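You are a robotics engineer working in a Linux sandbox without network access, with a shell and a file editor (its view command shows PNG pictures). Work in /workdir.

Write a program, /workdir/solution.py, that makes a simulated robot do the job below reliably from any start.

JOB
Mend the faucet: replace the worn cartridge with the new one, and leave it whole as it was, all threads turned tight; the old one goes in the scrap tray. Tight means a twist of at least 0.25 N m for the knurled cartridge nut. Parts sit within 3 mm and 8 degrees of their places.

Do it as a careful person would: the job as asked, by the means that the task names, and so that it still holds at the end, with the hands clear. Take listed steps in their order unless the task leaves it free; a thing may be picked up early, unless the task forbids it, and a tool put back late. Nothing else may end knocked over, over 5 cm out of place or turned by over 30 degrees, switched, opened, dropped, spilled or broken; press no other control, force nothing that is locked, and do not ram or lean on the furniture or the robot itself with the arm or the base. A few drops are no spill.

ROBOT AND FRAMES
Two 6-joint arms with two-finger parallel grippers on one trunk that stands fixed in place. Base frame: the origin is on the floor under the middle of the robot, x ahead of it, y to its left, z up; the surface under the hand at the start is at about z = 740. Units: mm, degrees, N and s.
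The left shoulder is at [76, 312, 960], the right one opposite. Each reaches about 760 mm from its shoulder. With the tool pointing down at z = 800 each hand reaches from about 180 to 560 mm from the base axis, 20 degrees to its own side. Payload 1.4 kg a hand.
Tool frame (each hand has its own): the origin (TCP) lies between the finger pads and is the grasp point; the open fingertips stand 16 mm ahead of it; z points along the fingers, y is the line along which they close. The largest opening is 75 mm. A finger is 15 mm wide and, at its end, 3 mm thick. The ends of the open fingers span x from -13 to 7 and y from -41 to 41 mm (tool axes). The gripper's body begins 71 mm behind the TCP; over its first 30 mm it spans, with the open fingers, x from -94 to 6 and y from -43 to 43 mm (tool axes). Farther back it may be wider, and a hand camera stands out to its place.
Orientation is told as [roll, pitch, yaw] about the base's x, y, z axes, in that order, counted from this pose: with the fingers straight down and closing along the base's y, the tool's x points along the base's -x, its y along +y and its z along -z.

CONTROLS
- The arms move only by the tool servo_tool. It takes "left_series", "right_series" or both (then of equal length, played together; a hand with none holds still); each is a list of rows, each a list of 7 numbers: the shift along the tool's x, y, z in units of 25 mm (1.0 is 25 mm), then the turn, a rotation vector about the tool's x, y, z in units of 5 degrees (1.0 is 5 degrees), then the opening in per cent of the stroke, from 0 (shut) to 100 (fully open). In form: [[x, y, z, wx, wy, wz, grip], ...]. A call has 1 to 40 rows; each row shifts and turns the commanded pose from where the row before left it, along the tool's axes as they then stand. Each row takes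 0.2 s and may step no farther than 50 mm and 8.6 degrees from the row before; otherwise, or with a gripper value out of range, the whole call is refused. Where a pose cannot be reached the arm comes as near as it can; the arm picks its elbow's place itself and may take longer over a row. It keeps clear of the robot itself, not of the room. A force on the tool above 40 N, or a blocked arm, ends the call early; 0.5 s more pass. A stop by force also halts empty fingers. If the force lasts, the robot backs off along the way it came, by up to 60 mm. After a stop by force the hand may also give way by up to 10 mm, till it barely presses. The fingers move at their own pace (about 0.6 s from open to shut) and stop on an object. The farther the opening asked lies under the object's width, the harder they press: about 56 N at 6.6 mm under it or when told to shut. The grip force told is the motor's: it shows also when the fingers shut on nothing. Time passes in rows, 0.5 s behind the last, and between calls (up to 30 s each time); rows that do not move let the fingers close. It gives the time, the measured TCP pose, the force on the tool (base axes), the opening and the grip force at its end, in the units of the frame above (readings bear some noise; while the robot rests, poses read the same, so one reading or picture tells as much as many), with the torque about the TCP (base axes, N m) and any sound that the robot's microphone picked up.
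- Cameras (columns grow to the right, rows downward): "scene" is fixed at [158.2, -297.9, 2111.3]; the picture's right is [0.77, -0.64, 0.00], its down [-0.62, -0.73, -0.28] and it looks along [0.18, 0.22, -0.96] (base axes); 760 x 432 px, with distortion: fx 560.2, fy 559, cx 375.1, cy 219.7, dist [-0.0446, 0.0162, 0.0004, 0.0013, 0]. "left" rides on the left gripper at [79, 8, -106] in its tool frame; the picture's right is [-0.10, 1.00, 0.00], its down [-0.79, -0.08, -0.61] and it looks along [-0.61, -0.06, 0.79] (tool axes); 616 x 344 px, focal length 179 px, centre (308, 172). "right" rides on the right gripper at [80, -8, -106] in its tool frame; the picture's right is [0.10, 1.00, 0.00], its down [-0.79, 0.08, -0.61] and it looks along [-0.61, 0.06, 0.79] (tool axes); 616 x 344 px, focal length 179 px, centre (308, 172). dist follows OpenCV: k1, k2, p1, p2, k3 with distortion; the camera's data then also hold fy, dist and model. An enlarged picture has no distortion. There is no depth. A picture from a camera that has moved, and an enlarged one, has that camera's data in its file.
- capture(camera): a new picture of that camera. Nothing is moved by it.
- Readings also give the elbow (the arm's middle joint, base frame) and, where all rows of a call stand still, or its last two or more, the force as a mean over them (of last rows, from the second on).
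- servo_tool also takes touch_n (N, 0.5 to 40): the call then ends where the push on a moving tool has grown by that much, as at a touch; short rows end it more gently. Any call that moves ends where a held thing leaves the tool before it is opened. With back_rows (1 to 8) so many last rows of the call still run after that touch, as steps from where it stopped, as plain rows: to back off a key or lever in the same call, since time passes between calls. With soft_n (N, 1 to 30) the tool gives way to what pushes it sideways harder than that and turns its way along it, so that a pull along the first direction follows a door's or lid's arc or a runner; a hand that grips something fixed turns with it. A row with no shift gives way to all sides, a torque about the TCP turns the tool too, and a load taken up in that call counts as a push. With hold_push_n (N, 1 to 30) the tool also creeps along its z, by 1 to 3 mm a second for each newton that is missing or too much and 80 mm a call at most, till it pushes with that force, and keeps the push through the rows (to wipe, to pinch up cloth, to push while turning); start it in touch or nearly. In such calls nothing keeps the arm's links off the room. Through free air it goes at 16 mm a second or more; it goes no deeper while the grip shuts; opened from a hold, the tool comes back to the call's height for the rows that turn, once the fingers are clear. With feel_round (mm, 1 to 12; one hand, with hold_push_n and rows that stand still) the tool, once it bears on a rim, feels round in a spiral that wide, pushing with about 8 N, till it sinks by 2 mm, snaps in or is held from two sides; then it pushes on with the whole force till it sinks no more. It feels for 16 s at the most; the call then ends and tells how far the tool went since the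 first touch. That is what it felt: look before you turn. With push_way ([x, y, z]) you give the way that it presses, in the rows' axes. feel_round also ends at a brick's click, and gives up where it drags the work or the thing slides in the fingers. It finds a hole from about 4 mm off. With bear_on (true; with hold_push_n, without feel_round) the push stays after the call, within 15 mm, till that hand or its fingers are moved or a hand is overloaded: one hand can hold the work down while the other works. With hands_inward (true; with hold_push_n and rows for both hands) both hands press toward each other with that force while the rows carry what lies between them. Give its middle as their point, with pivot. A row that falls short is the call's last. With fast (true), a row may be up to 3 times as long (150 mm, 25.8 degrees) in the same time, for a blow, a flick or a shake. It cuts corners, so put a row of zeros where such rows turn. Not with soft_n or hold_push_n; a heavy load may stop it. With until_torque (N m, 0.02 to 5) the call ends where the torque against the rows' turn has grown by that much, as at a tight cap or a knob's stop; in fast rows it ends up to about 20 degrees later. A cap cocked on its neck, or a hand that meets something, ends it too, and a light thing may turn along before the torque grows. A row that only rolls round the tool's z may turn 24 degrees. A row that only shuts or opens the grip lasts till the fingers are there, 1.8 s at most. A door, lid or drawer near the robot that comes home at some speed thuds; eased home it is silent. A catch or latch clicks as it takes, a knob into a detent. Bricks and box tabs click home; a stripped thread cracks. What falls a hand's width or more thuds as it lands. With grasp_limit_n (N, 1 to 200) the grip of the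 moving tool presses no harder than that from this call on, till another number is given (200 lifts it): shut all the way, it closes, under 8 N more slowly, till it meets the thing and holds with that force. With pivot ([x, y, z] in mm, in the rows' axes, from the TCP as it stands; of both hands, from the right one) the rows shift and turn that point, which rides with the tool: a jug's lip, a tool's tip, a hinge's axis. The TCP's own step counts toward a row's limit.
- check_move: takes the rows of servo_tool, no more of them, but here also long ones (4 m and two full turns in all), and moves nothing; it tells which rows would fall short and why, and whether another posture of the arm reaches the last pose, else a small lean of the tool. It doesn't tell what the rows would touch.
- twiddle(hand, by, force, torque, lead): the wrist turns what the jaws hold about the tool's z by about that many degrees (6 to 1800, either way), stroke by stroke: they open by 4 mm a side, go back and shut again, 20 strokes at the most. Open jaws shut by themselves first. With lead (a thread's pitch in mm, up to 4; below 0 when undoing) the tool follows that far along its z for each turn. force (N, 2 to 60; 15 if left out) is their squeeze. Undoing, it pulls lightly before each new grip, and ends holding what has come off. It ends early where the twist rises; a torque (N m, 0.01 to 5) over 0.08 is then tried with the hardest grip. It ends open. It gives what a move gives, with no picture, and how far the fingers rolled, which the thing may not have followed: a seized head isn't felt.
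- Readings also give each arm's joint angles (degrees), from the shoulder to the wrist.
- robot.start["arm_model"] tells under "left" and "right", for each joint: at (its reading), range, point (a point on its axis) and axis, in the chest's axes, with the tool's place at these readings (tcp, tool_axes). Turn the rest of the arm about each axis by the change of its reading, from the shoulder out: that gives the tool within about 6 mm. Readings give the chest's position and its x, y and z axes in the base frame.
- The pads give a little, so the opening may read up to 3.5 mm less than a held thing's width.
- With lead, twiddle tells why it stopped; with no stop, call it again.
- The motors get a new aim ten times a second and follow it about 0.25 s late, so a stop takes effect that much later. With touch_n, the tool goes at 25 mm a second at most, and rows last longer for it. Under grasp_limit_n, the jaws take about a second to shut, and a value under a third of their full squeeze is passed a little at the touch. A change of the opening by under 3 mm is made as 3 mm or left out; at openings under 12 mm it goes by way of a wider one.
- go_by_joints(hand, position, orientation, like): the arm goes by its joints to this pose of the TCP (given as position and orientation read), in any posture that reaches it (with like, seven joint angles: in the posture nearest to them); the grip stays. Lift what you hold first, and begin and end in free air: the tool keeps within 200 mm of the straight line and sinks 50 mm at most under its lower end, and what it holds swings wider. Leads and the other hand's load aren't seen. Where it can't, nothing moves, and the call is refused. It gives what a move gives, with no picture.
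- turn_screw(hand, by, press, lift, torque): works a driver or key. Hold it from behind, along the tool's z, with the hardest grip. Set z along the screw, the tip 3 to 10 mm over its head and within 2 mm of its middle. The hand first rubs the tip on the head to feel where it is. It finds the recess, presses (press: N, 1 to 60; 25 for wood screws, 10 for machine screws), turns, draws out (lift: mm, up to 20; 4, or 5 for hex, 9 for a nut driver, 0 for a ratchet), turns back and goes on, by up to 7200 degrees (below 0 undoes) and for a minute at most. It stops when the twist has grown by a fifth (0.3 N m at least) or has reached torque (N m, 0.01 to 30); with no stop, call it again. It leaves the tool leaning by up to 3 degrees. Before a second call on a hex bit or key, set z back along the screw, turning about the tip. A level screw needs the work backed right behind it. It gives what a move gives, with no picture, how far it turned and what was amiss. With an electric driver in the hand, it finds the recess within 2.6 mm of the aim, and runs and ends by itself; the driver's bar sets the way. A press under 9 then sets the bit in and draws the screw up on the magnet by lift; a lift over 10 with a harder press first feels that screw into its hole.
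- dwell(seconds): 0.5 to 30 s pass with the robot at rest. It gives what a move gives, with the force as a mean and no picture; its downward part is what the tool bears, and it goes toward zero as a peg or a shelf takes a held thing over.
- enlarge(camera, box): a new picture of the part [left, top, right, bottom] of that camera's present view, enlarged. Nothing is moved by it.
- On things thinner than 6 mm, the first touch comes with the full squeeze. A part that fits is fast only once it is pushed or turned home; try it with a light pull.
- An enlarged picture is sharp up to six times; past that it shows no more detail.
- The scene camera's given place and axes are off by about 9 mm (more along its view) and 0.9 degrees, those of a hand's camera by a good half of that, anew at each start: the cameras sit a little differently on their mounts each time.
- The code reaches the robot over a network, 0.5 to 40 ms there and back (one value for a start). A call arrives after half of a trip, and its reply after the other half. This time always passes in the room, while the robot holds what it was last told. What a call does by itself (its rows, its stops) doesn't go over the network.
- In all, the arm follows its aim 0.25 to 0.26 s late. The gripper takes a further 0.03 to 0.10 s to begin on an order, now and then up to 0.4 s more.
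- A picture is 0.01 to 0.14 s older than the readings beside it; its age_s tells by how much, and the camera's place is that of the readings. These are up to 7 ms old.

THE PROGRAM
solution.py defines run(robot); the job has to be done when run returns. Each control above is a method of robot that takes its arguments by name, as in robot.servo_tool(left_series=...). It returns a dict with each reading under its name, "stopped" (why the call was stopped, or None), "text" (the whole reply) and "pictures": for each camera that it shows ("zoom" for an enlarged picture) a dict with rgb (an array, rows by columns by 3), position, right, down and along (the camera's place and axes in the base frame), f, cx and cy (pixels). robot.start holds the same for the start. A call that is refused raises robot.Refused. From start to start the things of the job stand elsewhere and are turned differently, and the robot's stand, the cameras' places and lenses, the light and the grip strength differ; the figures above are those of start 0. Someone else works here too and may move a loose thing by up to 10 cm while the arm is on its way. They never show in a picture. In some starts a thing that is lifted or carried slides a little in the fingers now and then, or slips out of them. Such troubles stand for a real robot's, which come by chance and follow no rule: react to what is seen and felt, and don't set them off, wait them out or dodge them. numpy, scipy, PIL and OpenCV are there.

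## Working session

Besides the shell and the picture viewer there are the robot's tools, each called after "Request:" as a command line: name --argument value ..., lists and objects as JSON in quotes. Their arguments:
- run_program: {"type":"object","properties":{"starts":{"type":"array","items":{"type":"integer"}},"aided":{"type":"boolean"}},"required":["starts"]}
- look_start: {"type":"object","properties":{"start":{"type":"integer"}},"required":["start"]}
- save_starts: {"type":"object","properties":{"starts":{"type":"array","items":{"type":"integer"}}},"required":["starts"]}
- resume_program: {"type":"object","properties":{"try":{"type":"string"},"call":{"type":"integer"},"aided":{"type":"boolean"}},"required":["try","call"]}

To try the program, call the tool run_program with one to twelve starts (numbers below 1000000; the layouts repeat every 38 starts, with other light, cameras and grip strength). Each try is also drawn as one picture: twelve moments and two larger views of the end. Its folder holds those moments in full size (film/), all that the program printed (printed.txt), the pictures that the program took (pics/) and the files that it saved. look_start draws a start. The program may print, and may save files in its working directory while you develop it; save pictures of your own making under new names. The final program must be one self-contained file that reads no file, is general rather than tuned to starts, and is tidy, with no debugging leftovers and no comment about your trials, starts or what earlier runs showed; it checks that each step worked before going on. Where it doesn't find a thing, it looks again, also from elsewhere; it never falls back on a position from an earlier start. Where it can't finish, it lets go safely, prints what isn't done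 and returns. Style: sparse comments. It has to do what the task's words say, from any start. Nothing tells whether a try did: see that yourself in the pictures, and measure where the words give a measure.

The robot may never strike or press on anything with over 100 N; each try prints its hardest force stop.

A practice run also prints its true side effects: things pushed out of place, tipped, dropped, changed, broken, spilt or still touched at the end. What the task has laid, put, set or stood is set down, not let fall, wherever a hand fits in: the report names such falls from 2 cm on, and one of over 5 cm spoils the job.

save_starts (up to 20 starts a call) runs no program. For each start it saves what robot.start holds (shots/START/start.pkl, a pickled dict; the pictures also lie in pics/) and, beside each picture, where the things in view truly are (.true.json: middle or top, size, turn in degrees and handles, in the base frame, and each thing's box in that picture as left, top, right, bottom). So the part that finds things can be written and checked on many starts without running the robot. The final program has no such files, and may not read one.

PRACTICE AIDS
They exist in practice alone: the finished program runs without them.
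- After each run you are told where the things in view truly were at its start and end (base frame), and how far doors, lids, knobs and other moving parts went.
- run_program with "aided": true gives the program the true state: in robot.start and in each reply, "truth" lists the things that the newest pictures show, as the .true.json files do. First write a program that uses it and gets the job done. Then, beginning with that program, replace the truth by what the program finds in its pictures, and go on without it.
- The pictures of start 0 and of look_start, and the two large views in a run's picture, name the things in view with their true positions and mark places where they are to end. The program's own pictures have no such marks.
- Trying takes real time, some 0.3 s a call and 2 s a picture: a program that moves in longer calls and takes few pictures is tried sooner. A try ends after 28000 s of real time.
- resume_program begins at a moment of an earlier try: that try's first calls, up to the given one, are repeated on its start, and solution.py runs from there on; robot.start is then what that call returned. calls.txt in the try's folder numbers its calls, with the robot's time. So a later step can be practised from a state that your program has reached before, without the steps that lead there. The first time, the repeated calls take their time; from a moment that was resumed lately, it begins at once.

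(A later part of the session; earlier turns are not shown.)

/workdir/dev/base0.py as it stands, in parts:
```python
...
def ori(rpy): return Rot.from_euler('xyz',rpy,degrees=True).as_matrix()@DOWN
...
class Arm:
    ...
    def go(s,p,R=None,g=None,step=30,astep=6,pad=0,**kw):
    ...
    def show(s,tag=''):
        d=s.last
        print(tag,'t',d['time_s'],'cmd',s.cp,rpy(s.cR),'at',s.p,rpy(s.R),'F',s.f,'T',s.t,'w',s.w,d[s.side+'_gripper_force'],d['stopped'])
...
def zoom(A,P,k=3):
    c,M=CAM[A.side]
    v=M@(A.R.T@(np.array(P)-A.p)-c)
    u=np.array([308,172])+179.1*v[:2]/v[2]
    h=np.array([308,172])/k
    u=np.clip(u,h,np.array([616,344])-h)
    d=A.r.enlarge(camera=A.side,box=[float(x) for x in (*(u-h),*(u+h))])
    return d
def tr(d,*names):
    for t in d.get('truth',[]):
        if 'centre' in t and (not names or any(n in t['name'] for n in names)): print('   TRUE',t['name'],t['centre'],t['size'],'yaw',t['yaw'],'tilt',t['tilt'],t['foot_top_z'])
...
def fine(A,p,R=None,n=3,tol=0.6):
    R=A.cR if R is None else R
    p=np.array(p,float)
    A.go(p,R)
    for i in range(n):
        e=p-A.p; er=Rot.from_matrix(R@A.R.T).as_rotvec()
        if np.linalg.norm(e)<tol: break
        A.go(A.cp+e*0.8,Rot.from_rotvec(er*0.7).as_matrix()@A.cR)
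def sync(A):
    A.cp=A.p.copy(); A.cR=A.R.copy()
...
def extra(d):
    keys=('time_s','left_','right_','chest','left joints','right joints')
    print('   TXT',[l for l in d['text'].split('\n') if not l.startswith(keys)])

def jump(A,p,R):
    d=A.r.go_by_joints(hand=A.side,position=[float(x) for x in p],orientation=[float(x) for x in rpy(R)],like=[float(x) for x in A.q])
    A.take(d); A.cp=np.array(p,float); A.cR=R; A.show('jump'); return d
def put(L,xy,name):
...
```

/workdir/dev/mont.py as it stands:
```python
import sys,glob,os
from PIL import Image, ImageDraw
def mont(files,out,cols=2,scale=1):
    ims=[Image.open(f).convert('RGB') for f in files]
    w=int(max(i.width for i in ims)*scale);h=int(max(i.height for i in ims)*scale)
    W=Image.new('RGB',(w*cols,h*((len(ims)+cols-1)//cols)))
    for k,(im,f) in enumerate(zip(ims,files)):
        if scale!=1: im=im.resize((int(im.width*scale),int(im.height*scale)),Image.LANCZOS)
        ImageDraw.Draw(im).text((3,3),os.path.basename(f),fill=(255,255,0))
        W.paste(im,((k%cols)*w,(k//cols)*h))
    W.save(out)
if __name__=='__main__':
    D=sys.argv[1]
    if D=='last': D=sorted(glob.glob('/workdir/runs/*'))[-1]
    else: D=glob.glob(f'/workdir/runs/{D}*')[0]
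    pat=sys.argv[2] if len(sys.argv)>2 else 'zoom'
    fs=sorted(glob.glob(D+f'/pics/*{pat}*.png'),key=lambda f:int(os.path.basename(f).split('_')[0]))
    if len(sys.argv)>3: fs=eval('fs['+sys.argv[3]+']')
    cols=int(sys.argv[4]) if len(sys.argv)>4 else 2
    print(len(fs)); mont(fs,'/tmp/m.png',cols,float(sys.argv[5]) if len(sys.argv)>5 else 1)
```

View /tmp/m.png

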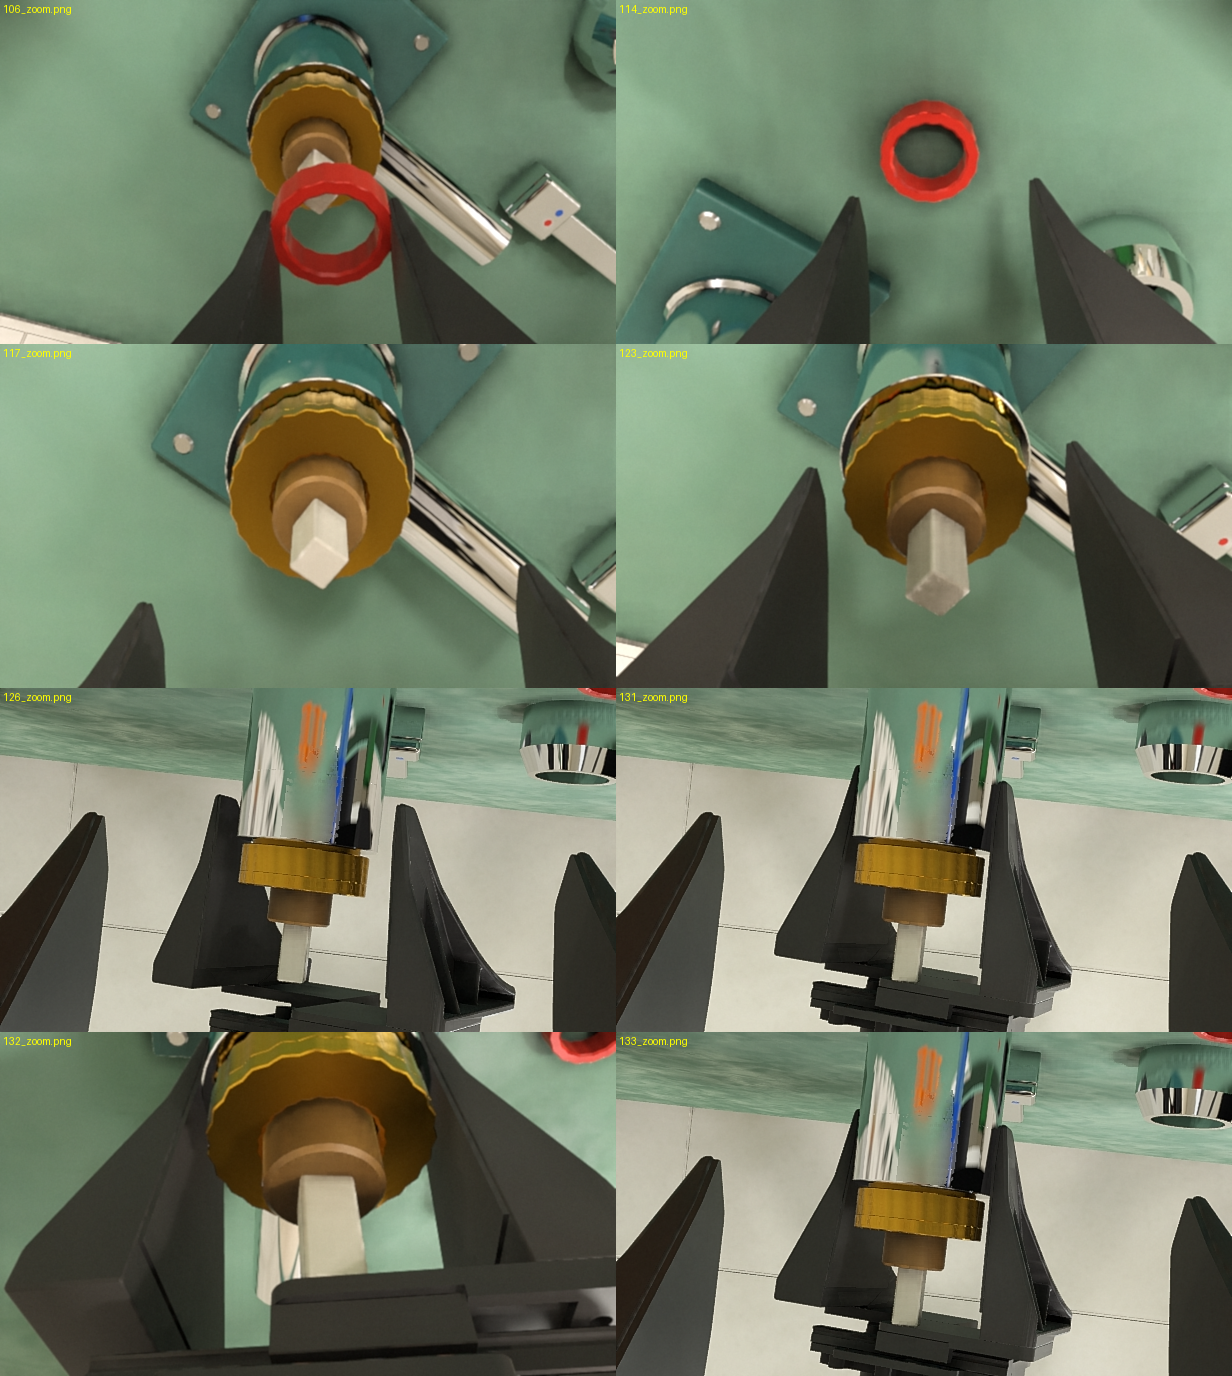

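```bash
cd /workdir; cat dev/base0.py > solution.py; cat >> solution.py <<'E'
def run(robot):
    L=Arm(robot,'left'); Rr=Arm(robot,'right')
    L.cp=np.array([422.44,229.84,838.68]); L.cR=ori([-0.01,0.35,45.14])
    F=np.array([425,230,0.])
    z=846
    for i in range(8):
        R=ori([-0.5,0,-40])
        L.go(F+[0,0,z],R,g=90,astep=8)
        fine(L,F+[0,0,z],R,n=2,tol=1.2)
        d=L.go(L.cp,g=0); tr(d,'nut')
        z0=L.p[2]
        for y in ((-30,-20,20,80) if i==0 else (80,)):
            d=L.go(F+[0,0,z0],ori([-0.5,0,y]),astep=8); tr(d,'nut')
        d=L.go(L.cp+[0,0,10],step=5); tr(d,'nut')
        if L.p[2]>z0+5: break
        L.go(L.cp-[0,0,10])
        L.go(L.cp,g=90)
        z+=0.5
    d=zoom(L,F+[0,0,850],3); tr(d,'faucet','ring','worn','nut')
    zoom(Rr,F+[0,0,840],5)
E
```

```text
(no output)
```

Request:
resume_program --try "012_start5" --call 101 --aided true

```text
start 5: the program ran to its end; ended at 210 s after 75 calls; force stops 0; side effects: none; picture: runs/013_start5/film.png
truly, at the start (base frame, mm): new cartridge middle [315.0, 111.0, 778.0], turned 149.0 degrees; heat limit ring middle [425.0, 230.0, 848.0], turned -180.0 degrees; faucet lever middle [425.0, 266.0, 872.0], turned -180.0 degrees; faucet dome middle [425.0, 230.0, 842.0], turned -180.0 degrees; scrap tray top [453.0, -28.0, 744.0], turned -166.0 degrees; bleach cup middle [180.0, 240.0, 756.0], turned -82.0 degrees; scrap tray middle [453.0, -28.0, 751.0], turned -166.0 degrees; cup cover middle [240.0, 40.0, 749.0], turned -86.0 degrees
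truly, at the end (base frame, mm): new cartridge middle [315.0, 111.0, 778.0], turned 149.0 degrees; heat limit ring middle [310.0, 248.0, 745.0], turned 178.0 degrees; faucet lever middle [402.0, 412.0, 752.0], turned -180.0 degrees; knurled cartridge nut middle [425.0, 230.0, 839.0], turned 54.0 degrees; faucet dome middle [311.0, 341.0, 756.0], turned 180.0 degrees; worn cartridge middle [425.0, 231.0, 840.0], turned -180.0 degrees; scrap tray middle [453.0, -28.0, 751.0], turned -166.0 degrees; cup cover middle [240.0, 40.0, 749.0], turned -86.0 degrees; bleach cup middle [180.0, 240.0, 756.0], turned -82.0 degrees; leaflet middle [796.0, 102.0, 873.0], turned -74.0 degrees
] [47.0, 47.0, 15.0] yaw -65.0 tilt 0 [831.0, 846.0]
 t 194.5 cmd [425.  230.  847.2] [-0.5  0.  80. ] at [426.5 229.7 847.6] [-0.4  0.2 79.3] F [3.9 0.1 1.5] T [-0.01  0.37 -0.04] w 47.2 56.1 None
 t 195.9 cmd [425.  230.  847.2] [-0.5  0.  80. ] at [426.2 229.3 847.5] [-0.4  0.2 79.3] F [-0.8  0.5  1. ] T [ 0.01 -0.03  0.  ] w 67.2 0.0 None
 t 199.4 cmd [425.  230.  849.5] [ -0.5   0.  -40. ] at [425.7 230.4 851. ] [ -0.5  -0.1 -39.5] F [2.9 0.4 0.7] T [-0.03 -0.02  0.07] w 67.2 0.0 None
 t 200.2 cmd [425.  230.  849.5] [ -0.5   0.  -40. ] at [425.6 230.3 850.9] [ -0.6  -0.1 -39.6] F [ 2.1  0.8 -0.3] T [-0.04  0.    0.03] w 67.2 0.0 None
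 t 200.9 cmd [424.52 229.76 848.38] [ -0.43   0.07 -40.28] at [424.2 230.8 849.1] [ -0.7   0.1 -40. ] F [ 2.5 -0.3  1.2] T [0.03 0.05 0.05] w 67.2 0.1 None
 t 201.6 cmd [425.16 229.12 848.7 ] [ -0.29   0.   -40.28] at [424.  230.7 849.1] [ -0.7   0.1 -40. ] F [ 1.6  0.4 -0.8] T [-0.01  0.02  0.04] w 67.2 0.0 None
 t 203.1 cmd [425.16 229.12 848.7 ] [ -0.29   0.   -40.28] at [423.2 229.2 849.2] [ -0.8   0.2 -40. ] F [ 0.2  1.  -0.2] T [-0.24  0.16  0.05] w 46.7 56.2 None
   TRUE knurled cartridge nut [425.0, 230.0, 839.0] [47.0, 47.0, 15.0] yaw -66.0 tilt 0 [831.0, 846.0]
 t 206.8 cmd [425.  230.  849.2] [-0.5  0.  80. ] at [426.5 229.4 849.8] [-0.4  0.  79.2] F [4.3 0.  2.4] T [-0.05  0.21 -0.06] w 46.7 55.9 None
   TRUE knurled cartridge nut [425.0, 230.0, 839.0] [47.0, 47.0, 15.0] yaw 54.0 tilt 0 [832.0, 847.0]
 t 207.7 cmd [425.  230.  859.2] [-0.5  0.  80. ] at [425.6 229.7 850.3] [-0.2  0.1 79.3] F [ 4.  -0.4 -4.3] T [-0.04  0.13 -0.11] w 46.7 55.8 None
   TRUE knurled cartridge nut [425.0, 230.0, 839.0] [47.0, 47.0, 15.0] yaw 54.0 tilt 0 [832.0, 847.0]
 t 208.5 cmd [425.  230.  849.2] [-0.5  0.  80. ] at [426.7 230.  849.6] [-0.4  0.1 79.3] F [ 6.  -0.4  2.2] T [ 0.05  0.47 -0.05] w 46.7 55.7 None
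 t 209.8 cmd [425.  230.  849.2] [-0.5  0.  80. ] at [426.4 229.6 849.6] [-0.4  0.1 79.2] F [-0.7 -0.9 -0.1] T [0.02 0.01 0.02] w 67.8 0.1 None
   TRUE heat limit ring [310.0, 248.0, 745.0] [32.0, 32.0, 11.0] yaw 178.0 tilt 0 [740.0, 751.0]
   TRUE faucet lever [402.0, 412.0, 752.0] [30.0, 101.0, 24.0] yaw -180.0 tilt 0 [740.0, 764.0]
   TRUE knurled cartridge nut [425.0, 230.0, 839.0] [47.0, 47.0, 15.0] yaw 54.0 tilt 0 [832.0, 847.0]
   TRUE faucet dome [311.0, 341.0, 756.0] [53.0, 53.0, 32.0] yaw 180.0 tilt 0 [740.0, 772.0]
   TRUE worn cartridge [425.0, 231.0, 840.0] [35.0, 38.0, 76.0] yaw -180.0 tilt 0 [802.0, 878.0]
```

```bash
cd /workdir; python3 dev/mont.py last zoom 1:; D=$(ls -d runs/* | tail -1); tail -1 $D/calls.txt; cut -c1-170 $D/printed.txt | head -70
```

```text
2
176 209.9 s enlarge
 t 102.7 cmd [425. 230. 846.] [ -0.5   0.  -40. ] at [427.7 230.3 846.1] [ -0.3  -0.2 -39. ] F [ 1.7 -0.5  0. ] T [-0.01  0.    0.  ] w 68.0 0.1 None
 t 103.4 cmd [425. 230. 846.] [ -0.5   0.  -40. ] at [427.7 230.3 846.1] [ -0.3  -0.2 -39. ] F [1.6 0.4 0.1] T [ 0.   -0.03  0.02] w 68.0 0.1 None
 t 104.2 cmd [422.84 229.76 845.92] [ -0.64   0.14 -40.7 ] at [425.2 230.3 845.3] [ -0.6   0.2 -39.9] F [ 2.2  0.2 -0.1] T [-0.03 -0.02  0.02] w 68.0 0.1 None
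 t 105.6 cmd [422.84 229.76 845.92] [ -0.64   0.14 -40.7 ] at [423.6 229.  844.7] [ -1.1   0.3 -40.2] F [4.  0.4 0.3] T [-0.06  0.09  0.03] w 47.0 56.4 None
   TRUE knurled cartridge nut [425.0, 230.0, 835.0] [47.0, 47.0, 15.0] yaw -180.0 tilt 0 [828.0, 843.0]
 t 106.5 cmd [425.  230.  844.7] [ -0.5  -0.  -30. ] at [423.9 229.9 844.6] [ -0.8   0.1 -31.4] F [-3.6  1.5 -0.6] T [-0.27  0.26 -0.12] w 47.0 56.0 None
   TRUE knurled cartridge nut [425.0, 230.0, 835.0] [47.0, 47.0, 15.0] yaw -171.0 tilt 0 [828.0, 843.0]
 t 107.5 cmd [425.  230.  844.7] [ -0.5   0.  -20. ] at [423.9 229.  844.7] [ -0.8  -0.1 -21.5] F [ 0.   2.7 -0.5] T [-0.31  0.2  -0.09] w 47.0 55.4 None
   TRUE knurled cartridge nut [425.0, 230.0, 836.0] [47.0, 47.0, 15.0] yaw -161.0 tilt 0 [828.0, 843.0]
 t 109.0 cmd [425.  230.  844.7] [-0.5  0.  20. ] at [425.4 228.9 845. ] [-0.5  0.6 18.9] F [1.4 1.1 0.3] T [-0.36 -0.22 -0.11] w 47.0 55.2 None
   TRUE knurled cartridge nut [425.0, 230.0, 836.0] [47.0, 47.0, 15.0] yaw -121.0 tilt 0 [828.0, 843.0]
 t 111.2 cmd [425.  230.  844.7] [-0.5  0.  80. ] at [427.1 230.2 845.3] [-0.3 -0.2 79.9] F [ 6.4 -0.1  1.4] T [ 0.01  0.65 -0.1 ] w 46.7 55.3 None
   TRUE knurled cartridge nut [425.0, 230.0, 836.0] [47.0, 47.0, 15.0] yaw -59.0 tilt 0 [828.0, 843.0]
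 t 112.2 cmd [425.  230.  854.7] [-0.5  0.  80. ] at [425.9 230.4 845.8] [-0.2 -0.2 79.9] F [ 3.1  0.  -4.2] T [ 0.03  0.21 -0.04] w 46.7 55.3 None
   TRUE knurled cartridge nut [425.0, 230.0, 836.0] [47.0, 47.0, 15.0] yaw -59.0 tilt 0 [828.0, 843.0]
 t 112.9 cmd [425.  230.  844.7] [-0.5  0.  80. ] at [426.6 229.8 845.3] [-0.4 -0.2 79.9] F [ 3.9 -0.1  1.1] T [ 0.01  0.52 -0.04] w 46.7 55.2 None
 t 114.3 cmd [425.  230.  844.7] [-0.5  0.  80. ] at [426.5 230.1 845.3] [-0.4 -0.3 79.9] F [ 0.2 -0.2  1.4] T [0.   0.   0.02] w 67.8 0.1 None
 t 117.8 cmd [425.  230.  846.5] [ -0.5   0.  -40. ] at [427.3 230.3 846.8] [ -0.4   0.  -39.3] F [2.1 0.6 1.2] T [0.   0.04 0.05] w 67.8 0.0 None
 t 118.5 cmd [425.  230.  846.5] [ -0.5   0.  -40. ] at [426.5 229.7 846.2] [ -0.4   0.1 -39.3] F [ 3.  -0.1  0.4] T [-0.01  0.    0.08] w 67.8 0.0 None
 t 119.3 cmd [423.8  230.24 846.74] [ -0.57  -0.07 -40.49] at [424.4 231.  844.8] [ -0.6   0.4 -39.8] F [ 2.5 -1.4 -0.4] T [-0.02  0.02  0.04] w 67.8 0.1 None
 t 120.0 cmd [424.28 229.44 848.1 ] [ -0.5   -0.35 -40.63] at [424.1 230.8 844.9] [ -0.6   0.5 -39.9] F [ 1.9  0.1 -0.1] T [0.01 0.   0.04] w 67.8 0.1 None
 t 121.4 cmd [424.28 229.44 848.1 ] [ -0.5   -0.35 -40.63] at [422.9 229.9 844.4] [ -1.1   0.2 -40.4] F [ 3.1 -0.1 -0.7] T [-0.12  0.18  0.03] w 47.0 56.1 None
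   TRUE knurled cartridge nut [425.0, 230.0, 836.0] [47.0, 47.0, 15.0] yaw -59.0 tilt 0 [828.0, 843.0]
 t 125.2 cmd [425.  230.  844.4] [-0.5  0.  80. ] at [426.7 229.6 844.9] [-0.6 -0.1 78.9] F [3.4 0.9 1.4] T [-0.15 -0.31 -0.06] w 47.0 56.6 None
   TRUE knurled cartridge nut [425.0, 230.0, 836.0] [47.0, 47.0, 15.0] yaw 59.0 tilt 0 [829.0, 844.0]
 t 126.1 cmd [425.  230.  854.4] [-0.5  0.  80. ] at [425.5 229.7 845.6] [-0.3 -0.1 79. ] F [ 2.6  0.7 -5.3] T [-0.12 -0.4  -0.03] w 47.0 56.1 None
   TRUE knurled cartridge nut [425.0, 230.0, 836.0] [47.0, 47.0, 15.0] yaw 59.0 tilt 0 [829.0, 844.0]
 t 126.8 cmd [425.  230.  844.4] [-0.5  0.  80. ] at [426.5 229.6 844.9] [-0.5 -0.1 79.1] F [ 2.2  0.4 -0.2] T [-0.1  -0.26 -0.03] w 47.0 55.8 None
 t 127.8 cmd [425.  230.  844.4] [-0.5  0.  80. ] at [426.6 229.2 844.9] [-0.5 -0.1 79.5] F [ 4.  -0.2 -0.5] T [ 0.    0.01 -0.04] w 67.0 0.1 None
 t 131.3 cmd [425. 230. 847.] [ -0.5   0.  -40. ] at [425.2 231.3 846.9] [ -0.5   0.1 -39.2] F [ 5.8 -0.9 -0.4] T [-0.01  0.06  0.07] w 67.0 0.0 None
 t 132.0 cmd [425. 230. 847.] [ -0.5   0.  -40. ] at [424.8 231.3 846.6] [ -0.6   0.2 -39.2] F [ 3.5 -0.6  1.2] T [0.   0.05 0.  ] w 67.0 0.1 None
 t 132.8 cmd [425.16 228.96 847.32] [ -0.43  -0.14 -40.56] at [424.8 231.3 846.6] [ -0.6   0.2 -39.6] F [ 1.  -0.4 -0.5] T [ 0.03 -0.01  0.04] w 67.0 0.1 None
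 t 133.5 cmd [425.32 227.92 847.64] [ -0.36  -0.28 -40.84] at [425.  229.1 846.6] [ -0.5   0.1 -40.2] F [ 2.2 -0.5  0.4] T [-0.01  0.07  0.06] w 67.0 0.1 None
 t 135.0 cmd [425.32 227.92 847.64] [ -0.36  -0.28 -40.84] at [424.4 228.4 846.7] [ -0.8   0.1 -40.3] F [ 4.5 -1.3 -0.3] T [-0.2   0.31  0.05] w 47.2 55.7 None
   TRUE knurled cartridge nut [425.0, 230.0, 836.0] [47.0, 47.0, 15.0] yaw 59.0 tilt 0 [829.0, 844.0]
 t 138.7 cmd [425.  230.  846.7] [-0.5  0.  80. ] at [426.9 231.3 847. ] [-0.5 -0.2 78.6] F [ 4.1 -0.5  1.8] T [ 0.01 -0.33 -0.11] w 47.2 55.4 None
   TRUE knurled cartridge nut [425.0, 230.0, 837.0] [47.0, 47.0, 15.0] yaw 178.0 tilt 0 [829.0, 844.0]
 t 139.6 cmd [425.  230.  856.7] [-0.5  0.  80. ] at [425.9 230.2 847.5] [-0.3 -0.3 79.2] F [ 4.2  0.6 -4.2] T [-0.19 -0.46 -0.08] w 47.2 56.1 None
   TRUE knurled cartridge nut [425.0, 230.0, 837.0] [47.0, 47.0, 15.0] yaw 178.0 tilt 0 [829.0, 844.0]
 t 140.4 cmd [425.  230.  846.7] [-0.5  0.  80. ] at [426.7 230.  847. ] [-0.5 -0.3 79.6] F [6.8 0.1 1.2] T [ 0.06  0.53 -0.11] w 47.2 55.6 None
 t 141.7 cmd [425.  230.  846.7] [-0.5  0.  80. ] at [426.6 230.2 846.9] [-0.4 -0.4 79.5] F [-0.5  0.4  0.1] T [ 0.01 -0.01 -0.03] w 67.2 0.0 None
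 t 145.5 cmd [425.  230.  847.5] [ -0.5   0.  -40. ] at [427.7 231.4 848.6] [ -0.2  -0.2 -39.4] F [ 5.  -1.3  0.1] T [0.07 0.   0.05] w 67.2 0.1 None
 t 146.2 cmd [425.  230.  847.5] [ -0.5   0.  -40. ] at [426.4 231.2 847.7] [ -0.3   0.  -39.5] F [ 2.4 -0.7  0.5] T [0.08 0.01 0.04] w 67.2 0.0 None
 t 146.9 cmd [423.88 229.04 847.34] [ -0.64  -0.   -40.35] at [424.5 230.9 847.3] [ -0.5   0.3 -39.9] F [ 2.5  0.6 -0.1] T [ 0.06 -0.01  0.02] w 67.2 0.0 None
 t 148.4 cmd [423.88 229.04 847.34] [ -0.64  -0.   -40.35] at [423.1 229.  846.6] [ -0.9   0.2 -39.9] F [1.6 0.9 0.1] T [-0.13  0.08  0.01] w 47.0 55.9 None
   TRUE knurled cartridge nut [425.0, 230.0, 837.0] [47.0, 47.0, 15.0] yaw 179.0 tilt 0 [829.0, 844.0]
 t 152.1 cmd [425.  230.  846.6] [-0.5  0.  80. ] at [426.8 230.  847.3] [-0.2 -0.1 79.1] F [3.4 0.5 1.7] T [-0.13 -0.27 -0.08] w 47.0 55.2 None
   TRUE knurled cartridge nut [425.0, 230.0, 837.0] [47.0, 47.0, 15.0] yaw -62.0 tilt 0 [830.0, 845.0]
 t 153.0 cmd [425.  230.  856.6] [-0.5  0.  80. ] at [425.4 230.2 847.7] [ 0.   0.  79.2] F [ 0.7 -0.8 -5.6] T [-0.09 -0.42 -0.04] w 47.0 55.4 None
   TRUE knurled cartridge nut [425.0, 230.0, 837.0] [47.0, 47.0, 15.0] yaw -62.0 tilt 0 [830.0, 845.0]
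 t 153.8 cmd [425.  230.  846.6] [-0.5  0.  80. ] at [426.9 229.3 847.1] [-0.2 -0.1 79.1] F [3.  0.5 0.5] T [-0.03 -0.08 -0.09] w 47.0 55.4 None
 t 154.7 cmd [425.  230.  846.6] [-0.5  0.  80. ] at [427.1 229.2 847.2] [-0.2 -0.1 79.6] F [2.8 0.6 1.1] T [ 0.01  0.   -0.03] w 68.0 0.0 None
 t 158.2 cmd [425. 230. 848.] [ -0.5   0.  -40. ] at [428.  230.6 851.3] [ -0.4  -0.3 -39.4] F [ 4.4 -0.7 -0.5] T [ 0.   -0.02  0.03] w 68.0 0.1 None
 t 159.0 cmd [425. 230. 848.] [ -0.5   0.  -40. ] at [428.2 230.8 851.2] [ -0.3  -0.3 -39.6] F [0.9 0.7 1. ] T [-0.01 -0.05  0.02] w 68.0 0.0 None
 t 159.7 cmd [422.44 229.36 845.44] [ -0.64   0.21 -40.28] at [423.9 230.6 847.5] [ -0.6   0.3 -39.7] F [ 1.9 -0.6  0.1] T [0.02 0.   0.01] w 68.0 0.0 None
 t 160.6 cmd [423.32 228.88 845.84] [ -0.57  -0.   -40.49] at [423.8 229.9 846.7] [ -0.6   0.3 -40.1] F [-1.4  1.   0.2] T [ 0.02 -0.01 -0.01] w 68.0 0.0 None
 t 162.1 cmd [423.32 228.88 845.84] [ -0.57  -0.   -40.49] at [423.7 229.3 847. ] [ -0.7   0.2 -40.2] F [1.4 1.1 0.5] T [-0.12  0.22  0.09] w 47.0 55.6 None
   TRUE knurled cartridge nut [425.0, 230.0, 837.0] [47.0, 47.0, 15.0] yaw -62.0 tilt 0 [830.0, 845.0]
 t 165.8 cmd [425. 230. 847.] [-0.5  0.  80. ] at [426.6 230.1 847.8] [-0.4 -0.4 79. ] F [3.9 0.6 1.8] T [-0.07 -0.03 -0.1 ] w 46.7 55.7 None
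   TRUE knurled cartridge nut [425.0, 230.0, 838.0] [47.0, 47.0, 15.0] yaw 56.0 tilt 0 [830.0, 845.0]
 t 166.8 cmd [425. 230. 857.] [-0.5  0.  80. ] at [425.3 230.2 848.6] [-0.2 -0.3 79.1] F [ 4.7 -0.1 -5.6] T [-0.15 -0.34 -0.07] w 46.7 56.1 None
   TRUE knurled cartridge nut [425.0, 230.0, 838.0] [47.0, 47.0, 15.0] yaw 57.0 tilt 0 [830.0, 845.0]
 t 167.5 cmd [425. 230. 847.] [-0.5  0.  80. ] at [426.8 230.5 847.7] [-0.5 -0.4 79.2] F [2.9 0.2 0. ] T [-0.07 -0.16 -0.03] w 46.7 56.2 None
 t 168.4 cmd [425. 230. 847.] [-0.5  0.  80. ] at [425.3 230.5 847.1] [-0.1 -0.3 79.6] F [ 4.  -0.9  0.1] T [ 0.02  0.04 -0.01] w 67.8 0.2 None
 t 172.0 cmd [425.  230.  848.5] [ -0.5   0.  -40. ] at [426.6 230.4 851.3] [ -0.5  -0.2 -39.1] F [1.1 0.1 0.2] T [-0.01  0.03  0.06] w 67.8 0.1 None
 t 172.7 cmd [425.  230.  848.5] [ -0.5   0.  -40. ] at [425.  230.8 850.1] [ -0.6   0.1 -39.4] F [2.7 0.6 0.6] T [0.05 0.02 0.02] w 67.8 0.1 None
 t 173.4 cmd [425.   229.36 847.22] [ -0.43  -0.07 -40.42] at [425.1 230.9 850. ] [ -0.6   0.1 -39.8] F [ 0.1 -0.4  0.2] T [-0.01  0.06  0.05] w 67.8 0.0 None
 t 174.2 cmd [424.92 228.64 846.02] [ -0.36  -0.14 -40.56] at [425.4 230.3 849.7] [ -0.5   0.  -39.9] F [-2.4  0.4 -0.2] T [0.01 0.   0.02] w 67.8 0.2 None
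 t 175.6 cmd [424.92 228.64 846.02] [ -0.36  -0.14 -40.56] at [424.3 229.1 849.8] [ -1.    0.  -40.1] F [ 2.1 -0.1  2. ] T [-0.18  0.13  0.02] w 47.2 56.3 None
   TRUE knurled cartridge nut [425.0, 230.0, 838.0] [47.0, 47.0, 15.0] yaw 56.0 tilt 0 [830.0, 845.0]
```

View /tmp/m.png

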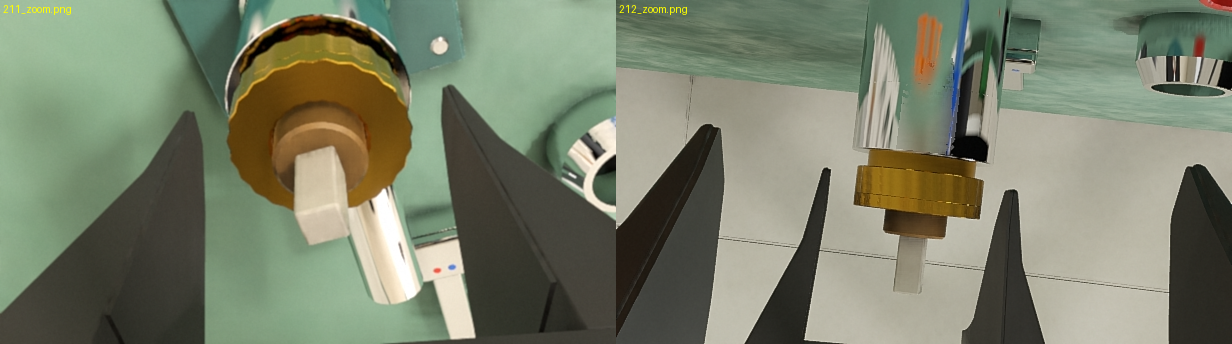

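```bash
cd /workdir; sed -i 's/^    def show(s,tag=.*/&\n        if getattr(s,"quiet",0) and not tag: return/' dev/base0.py; cat dev/base0.py > solution.py; cat >> solution.py <<'E'
def run(robot):
    L=Arm(robot,'left'); Rr=Arm(robot,'right'); L.quiet=1
    L.cp=np.array([425,230,849.2]); L.cR=ori([-0.5,0,80])
    F=np.array([425,230,0.])
    z=850
    for i in range(12):
        R=ori([-0.5,0,-40])
        L.go(F+[0,0,z],R,g=90,astep=8)
        fine(L,F+[0,0,z],R,n=2,tol=1.2)
        d=L.go(L.cp,g=0)
        z0=L.p[2]
        d=L.go(F+[0,0,z0],ori([-0.5,0,80]),astep=8)
        d=L.go(L.cp+[0,0,12],step=5); tr(d,'nut'); extra(d)
        if L.p[2]>z0+4: break
        L.go(L.cp-[0,0,12])
        L.go(L.cp,g=90)
        z+=0.5
    L.show('off')
    d=zoom(L,F+[0,0,850],3)
    zoom(Rr,F+[0,0,840],5)
    for i in range(5):
        d=L.go(L.cp+[0,0,10],step=5); tr(d,'nut')
    d=zoom(L,F+[0,0,850],3); tr(d,'worn','nut')
    zoom(Rr,F+[0,0,840],5)
    L.go(L.cp,ori([-0.5,0,45]))
    put(L,[520,350],'nut')
    R=ori([-0.5,0,90])
    jump(L,F+[0,0,910],R)
    zoom(L,F+[0,0,840],4)
    L.go(F+[0,0,862],step=6,g=70)
    fine(L,F+[0,0,859],R)
    d=L.go(L.cp,g=0)
    zoom(L,F+[0,0,840],3)
    for i in range(7):
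        d=L.go(L.cp+[0,0,8],step=4); L.show('pull'); tr(d,'worn')
    d=zoom(L,F+[0,0,850],3)
    zoom(Rr,F+[0,0,840],5)
E
```

```text
(no output)
```

Request:
resume_program --try "013_start5" --call 176 --aided true

```text
start 5: the program ran to its end; ended at 318 s after 82 calls; force stops 0; side effects: mixer worn is still touched; picture: runs/014_start5/film.png
truly, at the start (base frame, mm): new cartridge middle [315.0, 111.0, 778.0], turned 149.0 degrees; heat limit ring middle [425.0, 230.0, 848.0], turned -180.0 degrees; faucet lever middle [425.0, 266.0, 872.0], turned -180.0 degrees; faucet dome middle [425.0, 230.0, 842.0], turned -180.0 degrees; scrap tray top [453.0, -28.0, 744.0], turned -166.0 degrees; bleach cup middle [180.0, 240.0, 756.0], turned -82.0 degrees; scrap tray middle [453.0, -28.0, 751.0], turned -166.0 degrees; cup cover middle [240.0, 40.0, 749.0], turned -86.0 degrees
truly, at the end (base frame, mm): new cartridge middle [315.0, 111.0, 778.0], turned 149.0 degrees; heat limit ring middle [310.0, 248.0, 745.0], turned 178.0 degrees; faucet lever middle [402.0, 412.0, 752.0], turned -180.0 degrees; knurled cartridge nut middle [512.0, 338.0, 747.0], turned 10.0 degrees; faucet dome middle [311.0, 341.0, 756.0], turned 180.0 degrees; worn cartridge middle [420.0, 232.0, 884.0], turned -179.0 degrees; scrap tray middle [453.0, -28.0, 751.0], turned -166.0 degrees; cup cover middle [240.0, 40.0, 749.0], turned -86.0 degrees; bleach cup middle [180.0, 240.0, 756.0], turned -82.0 degrees; leaflet middle [796.0, 102.0, 873.0], turned -74.0 degrees
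 230.0, 883.0] [47.0, 47.0, 15.0] yaw 44.0 tilt 2 [875.0, 892.0]
   TRUE knurled cartridge nut [419.0, 230.0, 894.0] [47.0, 47.0, 15.0] yaw 44.0 tilt 2 [885.0, 902.0]
   TRUE knurled cartridge nut [419.0, 230.0, 894.0] [47.0, 47.0, 15.0] yaw 44.0 tilt 2 [885.0, 902.0]
   TRUE worn cartridge [424.0, 231.0, 840.0] [35.0, 38.0, 76.0] yaw -179.0 tilt 0 [802.0, 878.0]
   TRUE knurled cartridge nut [512.0, 338.0, 748.0] [47.0, 47.0, 15.0] yaw 10.0 tilt 1 [740.0, 756.0]
   TRUE knurled cartridge nut [512.0, 338.0, 747.0] [47.0, 47.0, 15.0] yaw 10.0 tilt 0 [740.0, 755.0]
jump t 307.1 cmd [425. 230. 910.] [-0.5  0.  90. ] at [425.9 230.9 907.3] [ 0.   0.3 89.5] F [5.2 0.3 0.8] T [-0.04  0.   -0.02] w 75.1 0.2 None
pull t 312.7 cmd [424.2  229.92 862.76] [-0.15 -0.21 90.07] at [425.1 229.3 858.9] [-0.7  0.1 89.9] F [-0.7  0.3 -1.4] T [-0.05 -0.07 -0.01] w 22.7 55.9 None
   TRUE worn cartridge [424.0, 231.0, 840.0] [35.0, 38.0, 76.0] yaw -179.0 tilt 0 [802.0, 878.0]
pull t 313.6 cmd [424.2  229.92 870.76] [-0.15 -0.21 90.07] at [425.1 229.5 863.9] [-0.2  0.  90. ] F [ 0.2 -0.7 -2.1] T [-0.01 -0.08 -0.03] w 22.7 55.9 None
   TRUE worn cartridge [425.0, 231.0, 845.0] [35.0, 38.0, 76.0] yaw -179.0 tilt 0 [807.0, 883.0]
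pull t 314.5 cmd [424.2  229.92 878.76] [-0.15 -0.21 90.07] at [425.2 229.5 871.2] [-0.1  0.  90. ] F [-0.2  0.3 -3.2] T [-0.03 -0.08  0.  ] w 22.7 56.3 None
   TRUE worn cartridge [425.0, 231.0, 852.0] [35.0, 38.0, 76.0] yaw -179.0 tilt 0 [814.0, 890.0]
pull t 315.5 cmd [424.2  229.92 886.76] [-0.15 -0.21 90.07] at [425.4 230.  879.1] [-0.1  0.  90. ] F [ 0.   0.2 -2.6] T [-0.06 -0.1  -0.01] w 22.7 55.8 None
   TRUE worn cartridge [425.0, 231.0, 860.0] [35.0, 38.0, 76.0] yaw -179.0 tilt 0 [822.0, 898.0]
pull t 316.4 cmd [424.2  229.92 894.76] [-0.15 -0.21 90.07] at [425.4 229.7 887.6] [ 0.  -0.1 90. ] F [-1.1  0.4 -3.2] T [-0.04 -0.07  0.05] w 22.7 56.3 None
   TRUE worn cartridge [425.0, 231.0, 868.0] [35.0, 38.0, 76.0] yaw -179.0 tilt 0 [830.0, 907.0]
pull t 317.3 cmd [424.2  229.92 902.76] [-0.15 -0.21 90.07] at [421.2 229.8 895.5] [ 1.  -0.1 90. ] F [-0.6  0.7 -2.1] T [-0.06 -0.03  0.01] w 22.7 56.1 None
   TRUE worn cartridge [420.0, 232.0, 876.0] [35.0, 38.0, 76.0] yaw -179.0 tilt 2 [838.0, 915.0]
pull t 318.3 cmd [424.2  229.92 910.76] [-0.15 -0.21 90.07] at [421.5 229.9 903. ] [ 1.1 -0.1 90. ] F [ 0.1  0.1 -2.7] T [-0.06 -0.04  0.04] w 22.7 56.2 None
   TRUE worn cartridge [420.0, 232.0, 884.0] [35.0, 38.0, 76.0] yaw -179.0 tilt 2 [845.0, 922.0]
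```

```bash
cd /workdir; python3 dev/mont.py last zoom 1:; D=$(ls -d runs/* | tail -1); tail -1 $D/calls.txt; cut -c1-170 $D/printed.txt | head -30
```

```text
9
258 318.3 s enlarge
   TRUE knurled cartridge nut [425.0, 230.0, 840.0] [47.0, 47.0, 15.0] yaw 172.0 tilt 0 [832.0, 847.0]
   TXT []
   TRUE knurled cartridge nut [425.0, 230.0, 840.0] [47.0, 47.0, 15.0] yaw -70.0 tilt 0 [833.0, 848.0]
   TXT []
   TRUE knurled cartridge nut [425.0, 230.0, 841.0] [47.0, 47.0, 15.0] yaw 50.0 tilt 0 [833.0, 848.0]
   TXT []
   TRUE knurled cartridge nut [425.0, 230.0, 841.0] [47.0, 47.0, 15.0] yaw 168.0 tilt 0 [834.0, 849.0]
   TXT []
   TRUE knurled cartridge nut [423.0, 230.0, 845.0] [47.0, 47.0, 15.0] yaw -73.0 tilt 0 [837.0, 853.0]
   TXT []
   TRUE knurled cartridge nut [423.0, 230.0, 845.0] [47.0, 47.0, 15.0] yaw 44.0 tilt 1 [837.0, 853.0]
   TXT []
off t 288.9 cmd [425.  230.  863.3] [-0.5  0.  80. ] at [424.1 230.2 855.5] [ 0.2 -0.2 79.6] F [ 0.5 -0.2 -3. ] T [-0.03 -0.03 -0.03] w 47.2 55.9 None
   TRUE knurled cartridge nut [420.0, 230.0, 854.0] [47.0, 47.0, 15.0] yaw 44.0 tilt 2 [846.0, 862.0]
   TRUE knurled cartridge nut [419.0, 230.0, 864.0] [47.0, 47.0, 15.0] yaw 44.0 tilt 2 [855.0, 872.0]
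   TRUE knurled cartridge nut [419.0, 230.0, 874.0] [47.0, 47.0, 15.0] yaw 44.0 tilt 2 [865.0, 882.0]
   TRUE knurled cartridge nut [419.0, 230.0, 883.0] [47.0, 47.0, 15.0] yaw 44.0 tilt 2 [875.0, 892.0]
   TRUE knurled cartridge nut [419.0, 230.0, 894.0] [47.0, 47.0, 15.0] yaw 44.0 tilt 2 [885.0, 902.0]
   TRUE knurled cartridge nut [419.0, 230.0, 894.0] [47.0, 47.0, 15.0] yaw 44.0 tilt 2 [885.0, 902.0]
   TRUE worn cartridge [424.0, 231.0, 840.0] [35.0, 38.0, 76.0] yaw -179.0 tilt 0 [802.0, 878.0]
   TRUE knurled cartridge nut [512.0, 338.0, 748.0] [47.0, 47.0, 15.0] yaw 10.0 tilt 1 [740.0, 756.0]
   TRUE knurled cartridge nut [512.0, 338.0, 747.0] [47.0, 47.0, 15.0] yaw 10.0 tilt 0 [740.0, 755.0]
jump t 307.1 cmd [425. 230. 910.] [-0.5  0.  90. ] at [425.9 230.9 907.3] [ 0.   0.3 89.5] F [5.2 0.3 0.8] T [-0.04  0.   -0.02] w 75.1 0.2 None
pull t 312.7 cmd [424.2  229.92 862.76] [-0.15 -0.21 90.07] at [425.1 229.3 858.9] [-0.7  0.1 89.9] F [-0.7  0.3 -1.4] T [-0.05 -0.07 -0.01] w 22.7 55.9 None
   TRUE worn cartridge [424.0, 231.0, 840.0] [35.0, 38.0, 76.0] yaw -179.0 tilt 0 [802.0, 878.0]
pull t 313.6 cmd [424.2  229.92 870.76] [-0.15 -0.21 90.07] at [425.1 229.5 863.9] [-0.2  0.  90. ] F [ 0.2 -0.7 -2.1] T [-0.01 -0.08 -0.03] w 22.7 55.9 None
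   TRUE worn cartridge [425.0, 231.0, 845.0] [35.0, 38.0, 76.0] yaw -179.0 tilt 0 [807.0, 883.0]
pull t 314.5 cmd [424.2  229.92 878.76] [-0.15 -0.21 90.07] at [425.2 229.5 871.2] [-0.1  0.  90. ] F [-0.2  0.3 -3.2] T [-0.03 -0.08  0.  ] w 22.7 56.3 None
   TRUE worn cartridge [425.0, 231.0, 852.0] [35.0, 38.0, 76.0] yaw -179.0 tilt 0 [814.0, 890.0]
pull t 315.5 cmd [424.2  229.92 886.76] [-0.15 -0.21 90.07] at [425.4 230.  879.1] [-0.1  0.  90. ] F [ 0.   0.2 -2.6] T [-0.06 -0.1  -0.01] w 22.7 55.8 None
```

View /tmp/m.png

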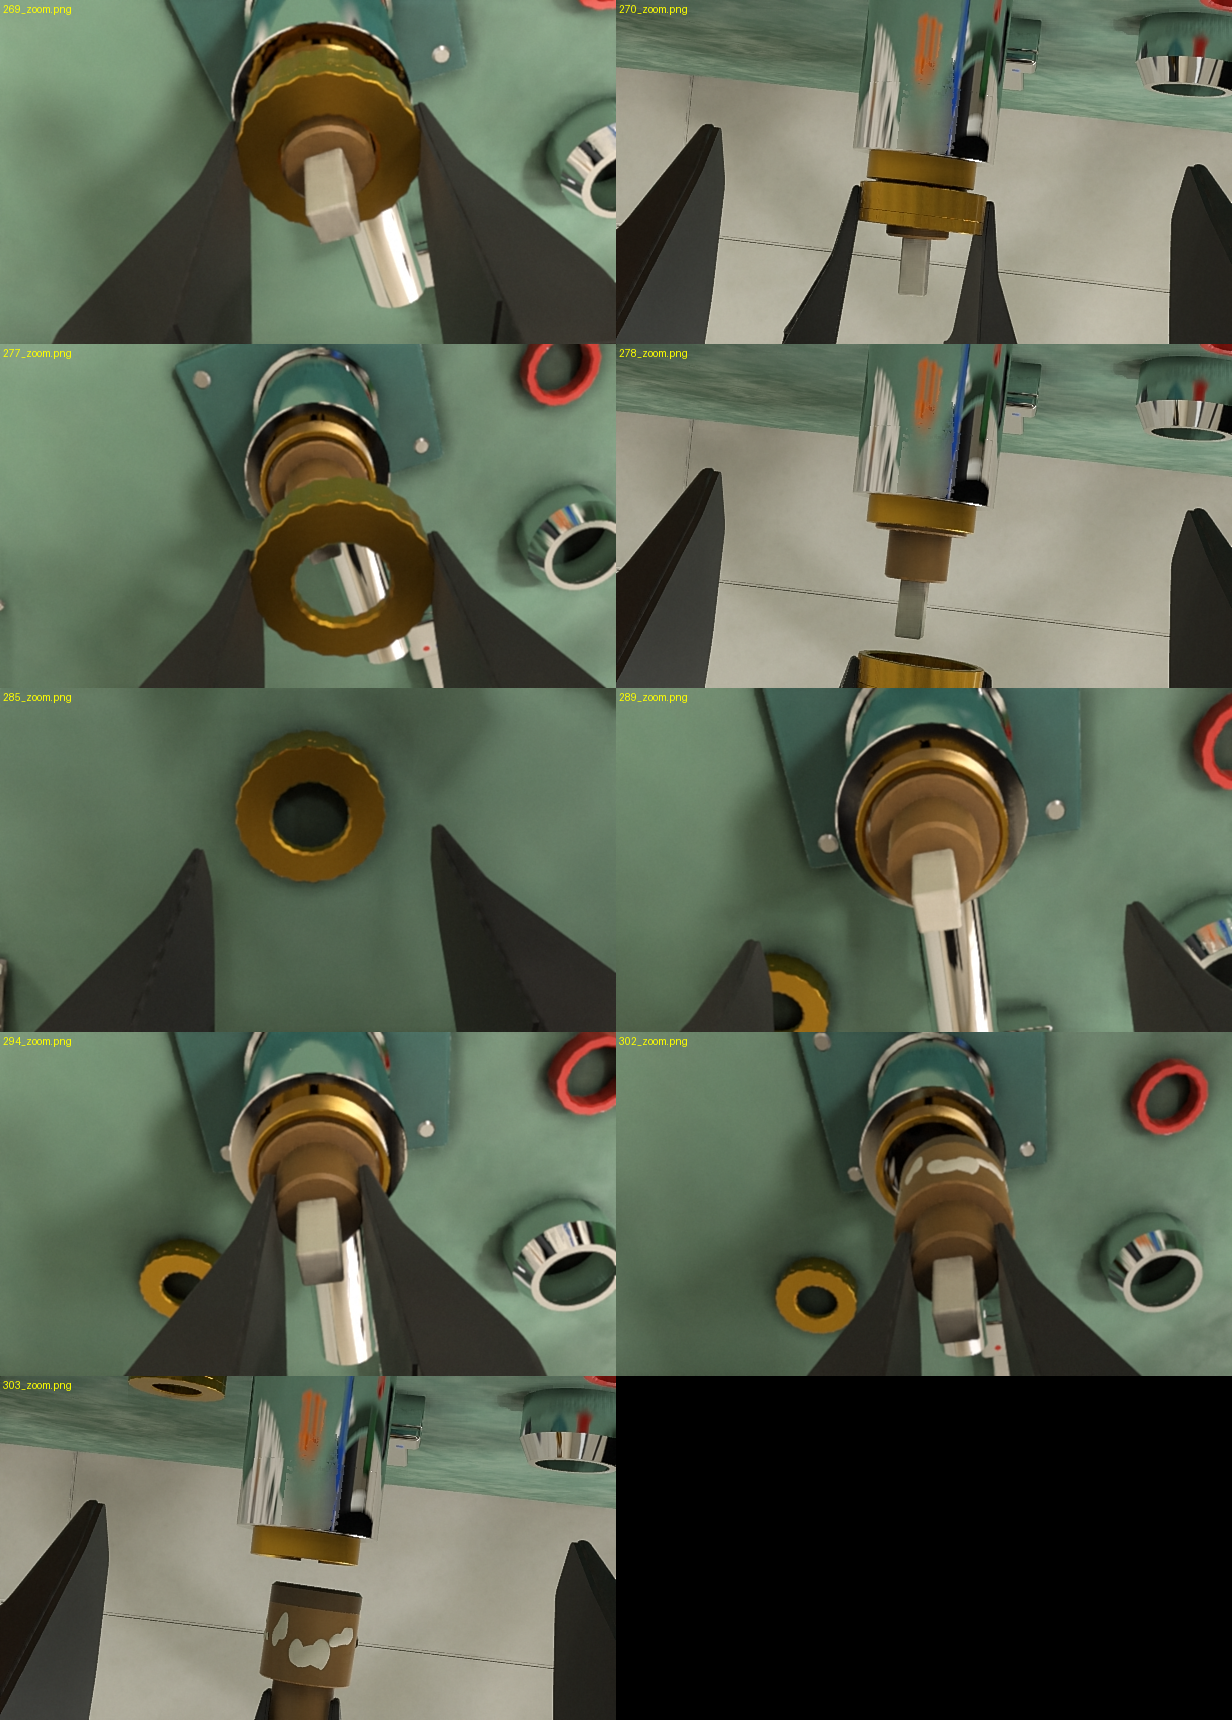

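```bash
cd /workdir; cat dev/base0.py > solution.py; cat >> solution.py <<'E'
def tilt(yaw,t): return ori([0,0,yaw])@Rot.from_euler('y',t,degrees=True).as_matrix()
def run(robot):
    L=Arm(robot,'left'); Rr=Arm(robot,'right'); L.quiet=1; Rr.quiet=1
    F=np.array([425,230,0.])
    jump(L,F+[0,0,925],ori([0,0,90]))
    L.go([520,230,915]); L.go([520,230,830]); d=L.go([520,230,780],step=3,touch_n=4); sync(L); tr(d,'worn')
    L.go(L.cp,g=70,pad=2); L.go(L.cp+[0,0,120],g=100)
    for yaw,t in ((90,0),(0,0),(-90,0),(-45,-20)):
        jump(L,F+[0,0,895],tilt(yaw,t))
        zoom(L,F+[0,0,800],3)
    zoom(Rr,F+[0,0,790],3)
    zoom(Rr,[315,111,780],5)
    Rr.go(Rr.cp+[0,-150,40])
    C=np.array([315,111,0.])
    for yaw,t in ((60,0),(0,-20),(-30,-40)):
        jump(L,C+[0,0,880],tilt(yaw,t))
        L.go(C+[0,0,840])
        zoom(L,C+[0,0,780],4)
        L.go(C+[0,0,880])
    for C,yaw,t,z in (([402,376,0],-90,0,800),([402,376,0],0,-30,800),([311,341,0],0,0,810),([310,248,0],0,0,790),([512,338,0],-60,0,790)):
        C=np.array(C,float)
        L.go(L.cp*[1,1,0]+[0,0,890])
        jump(L,C+[0,0,890],tilt(yaw,t))
        L.go(C+[0,0,z])
        zoom(L,C+[0,0,752],5 if t==0 else 3)
E
```

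```text
(no output)
```

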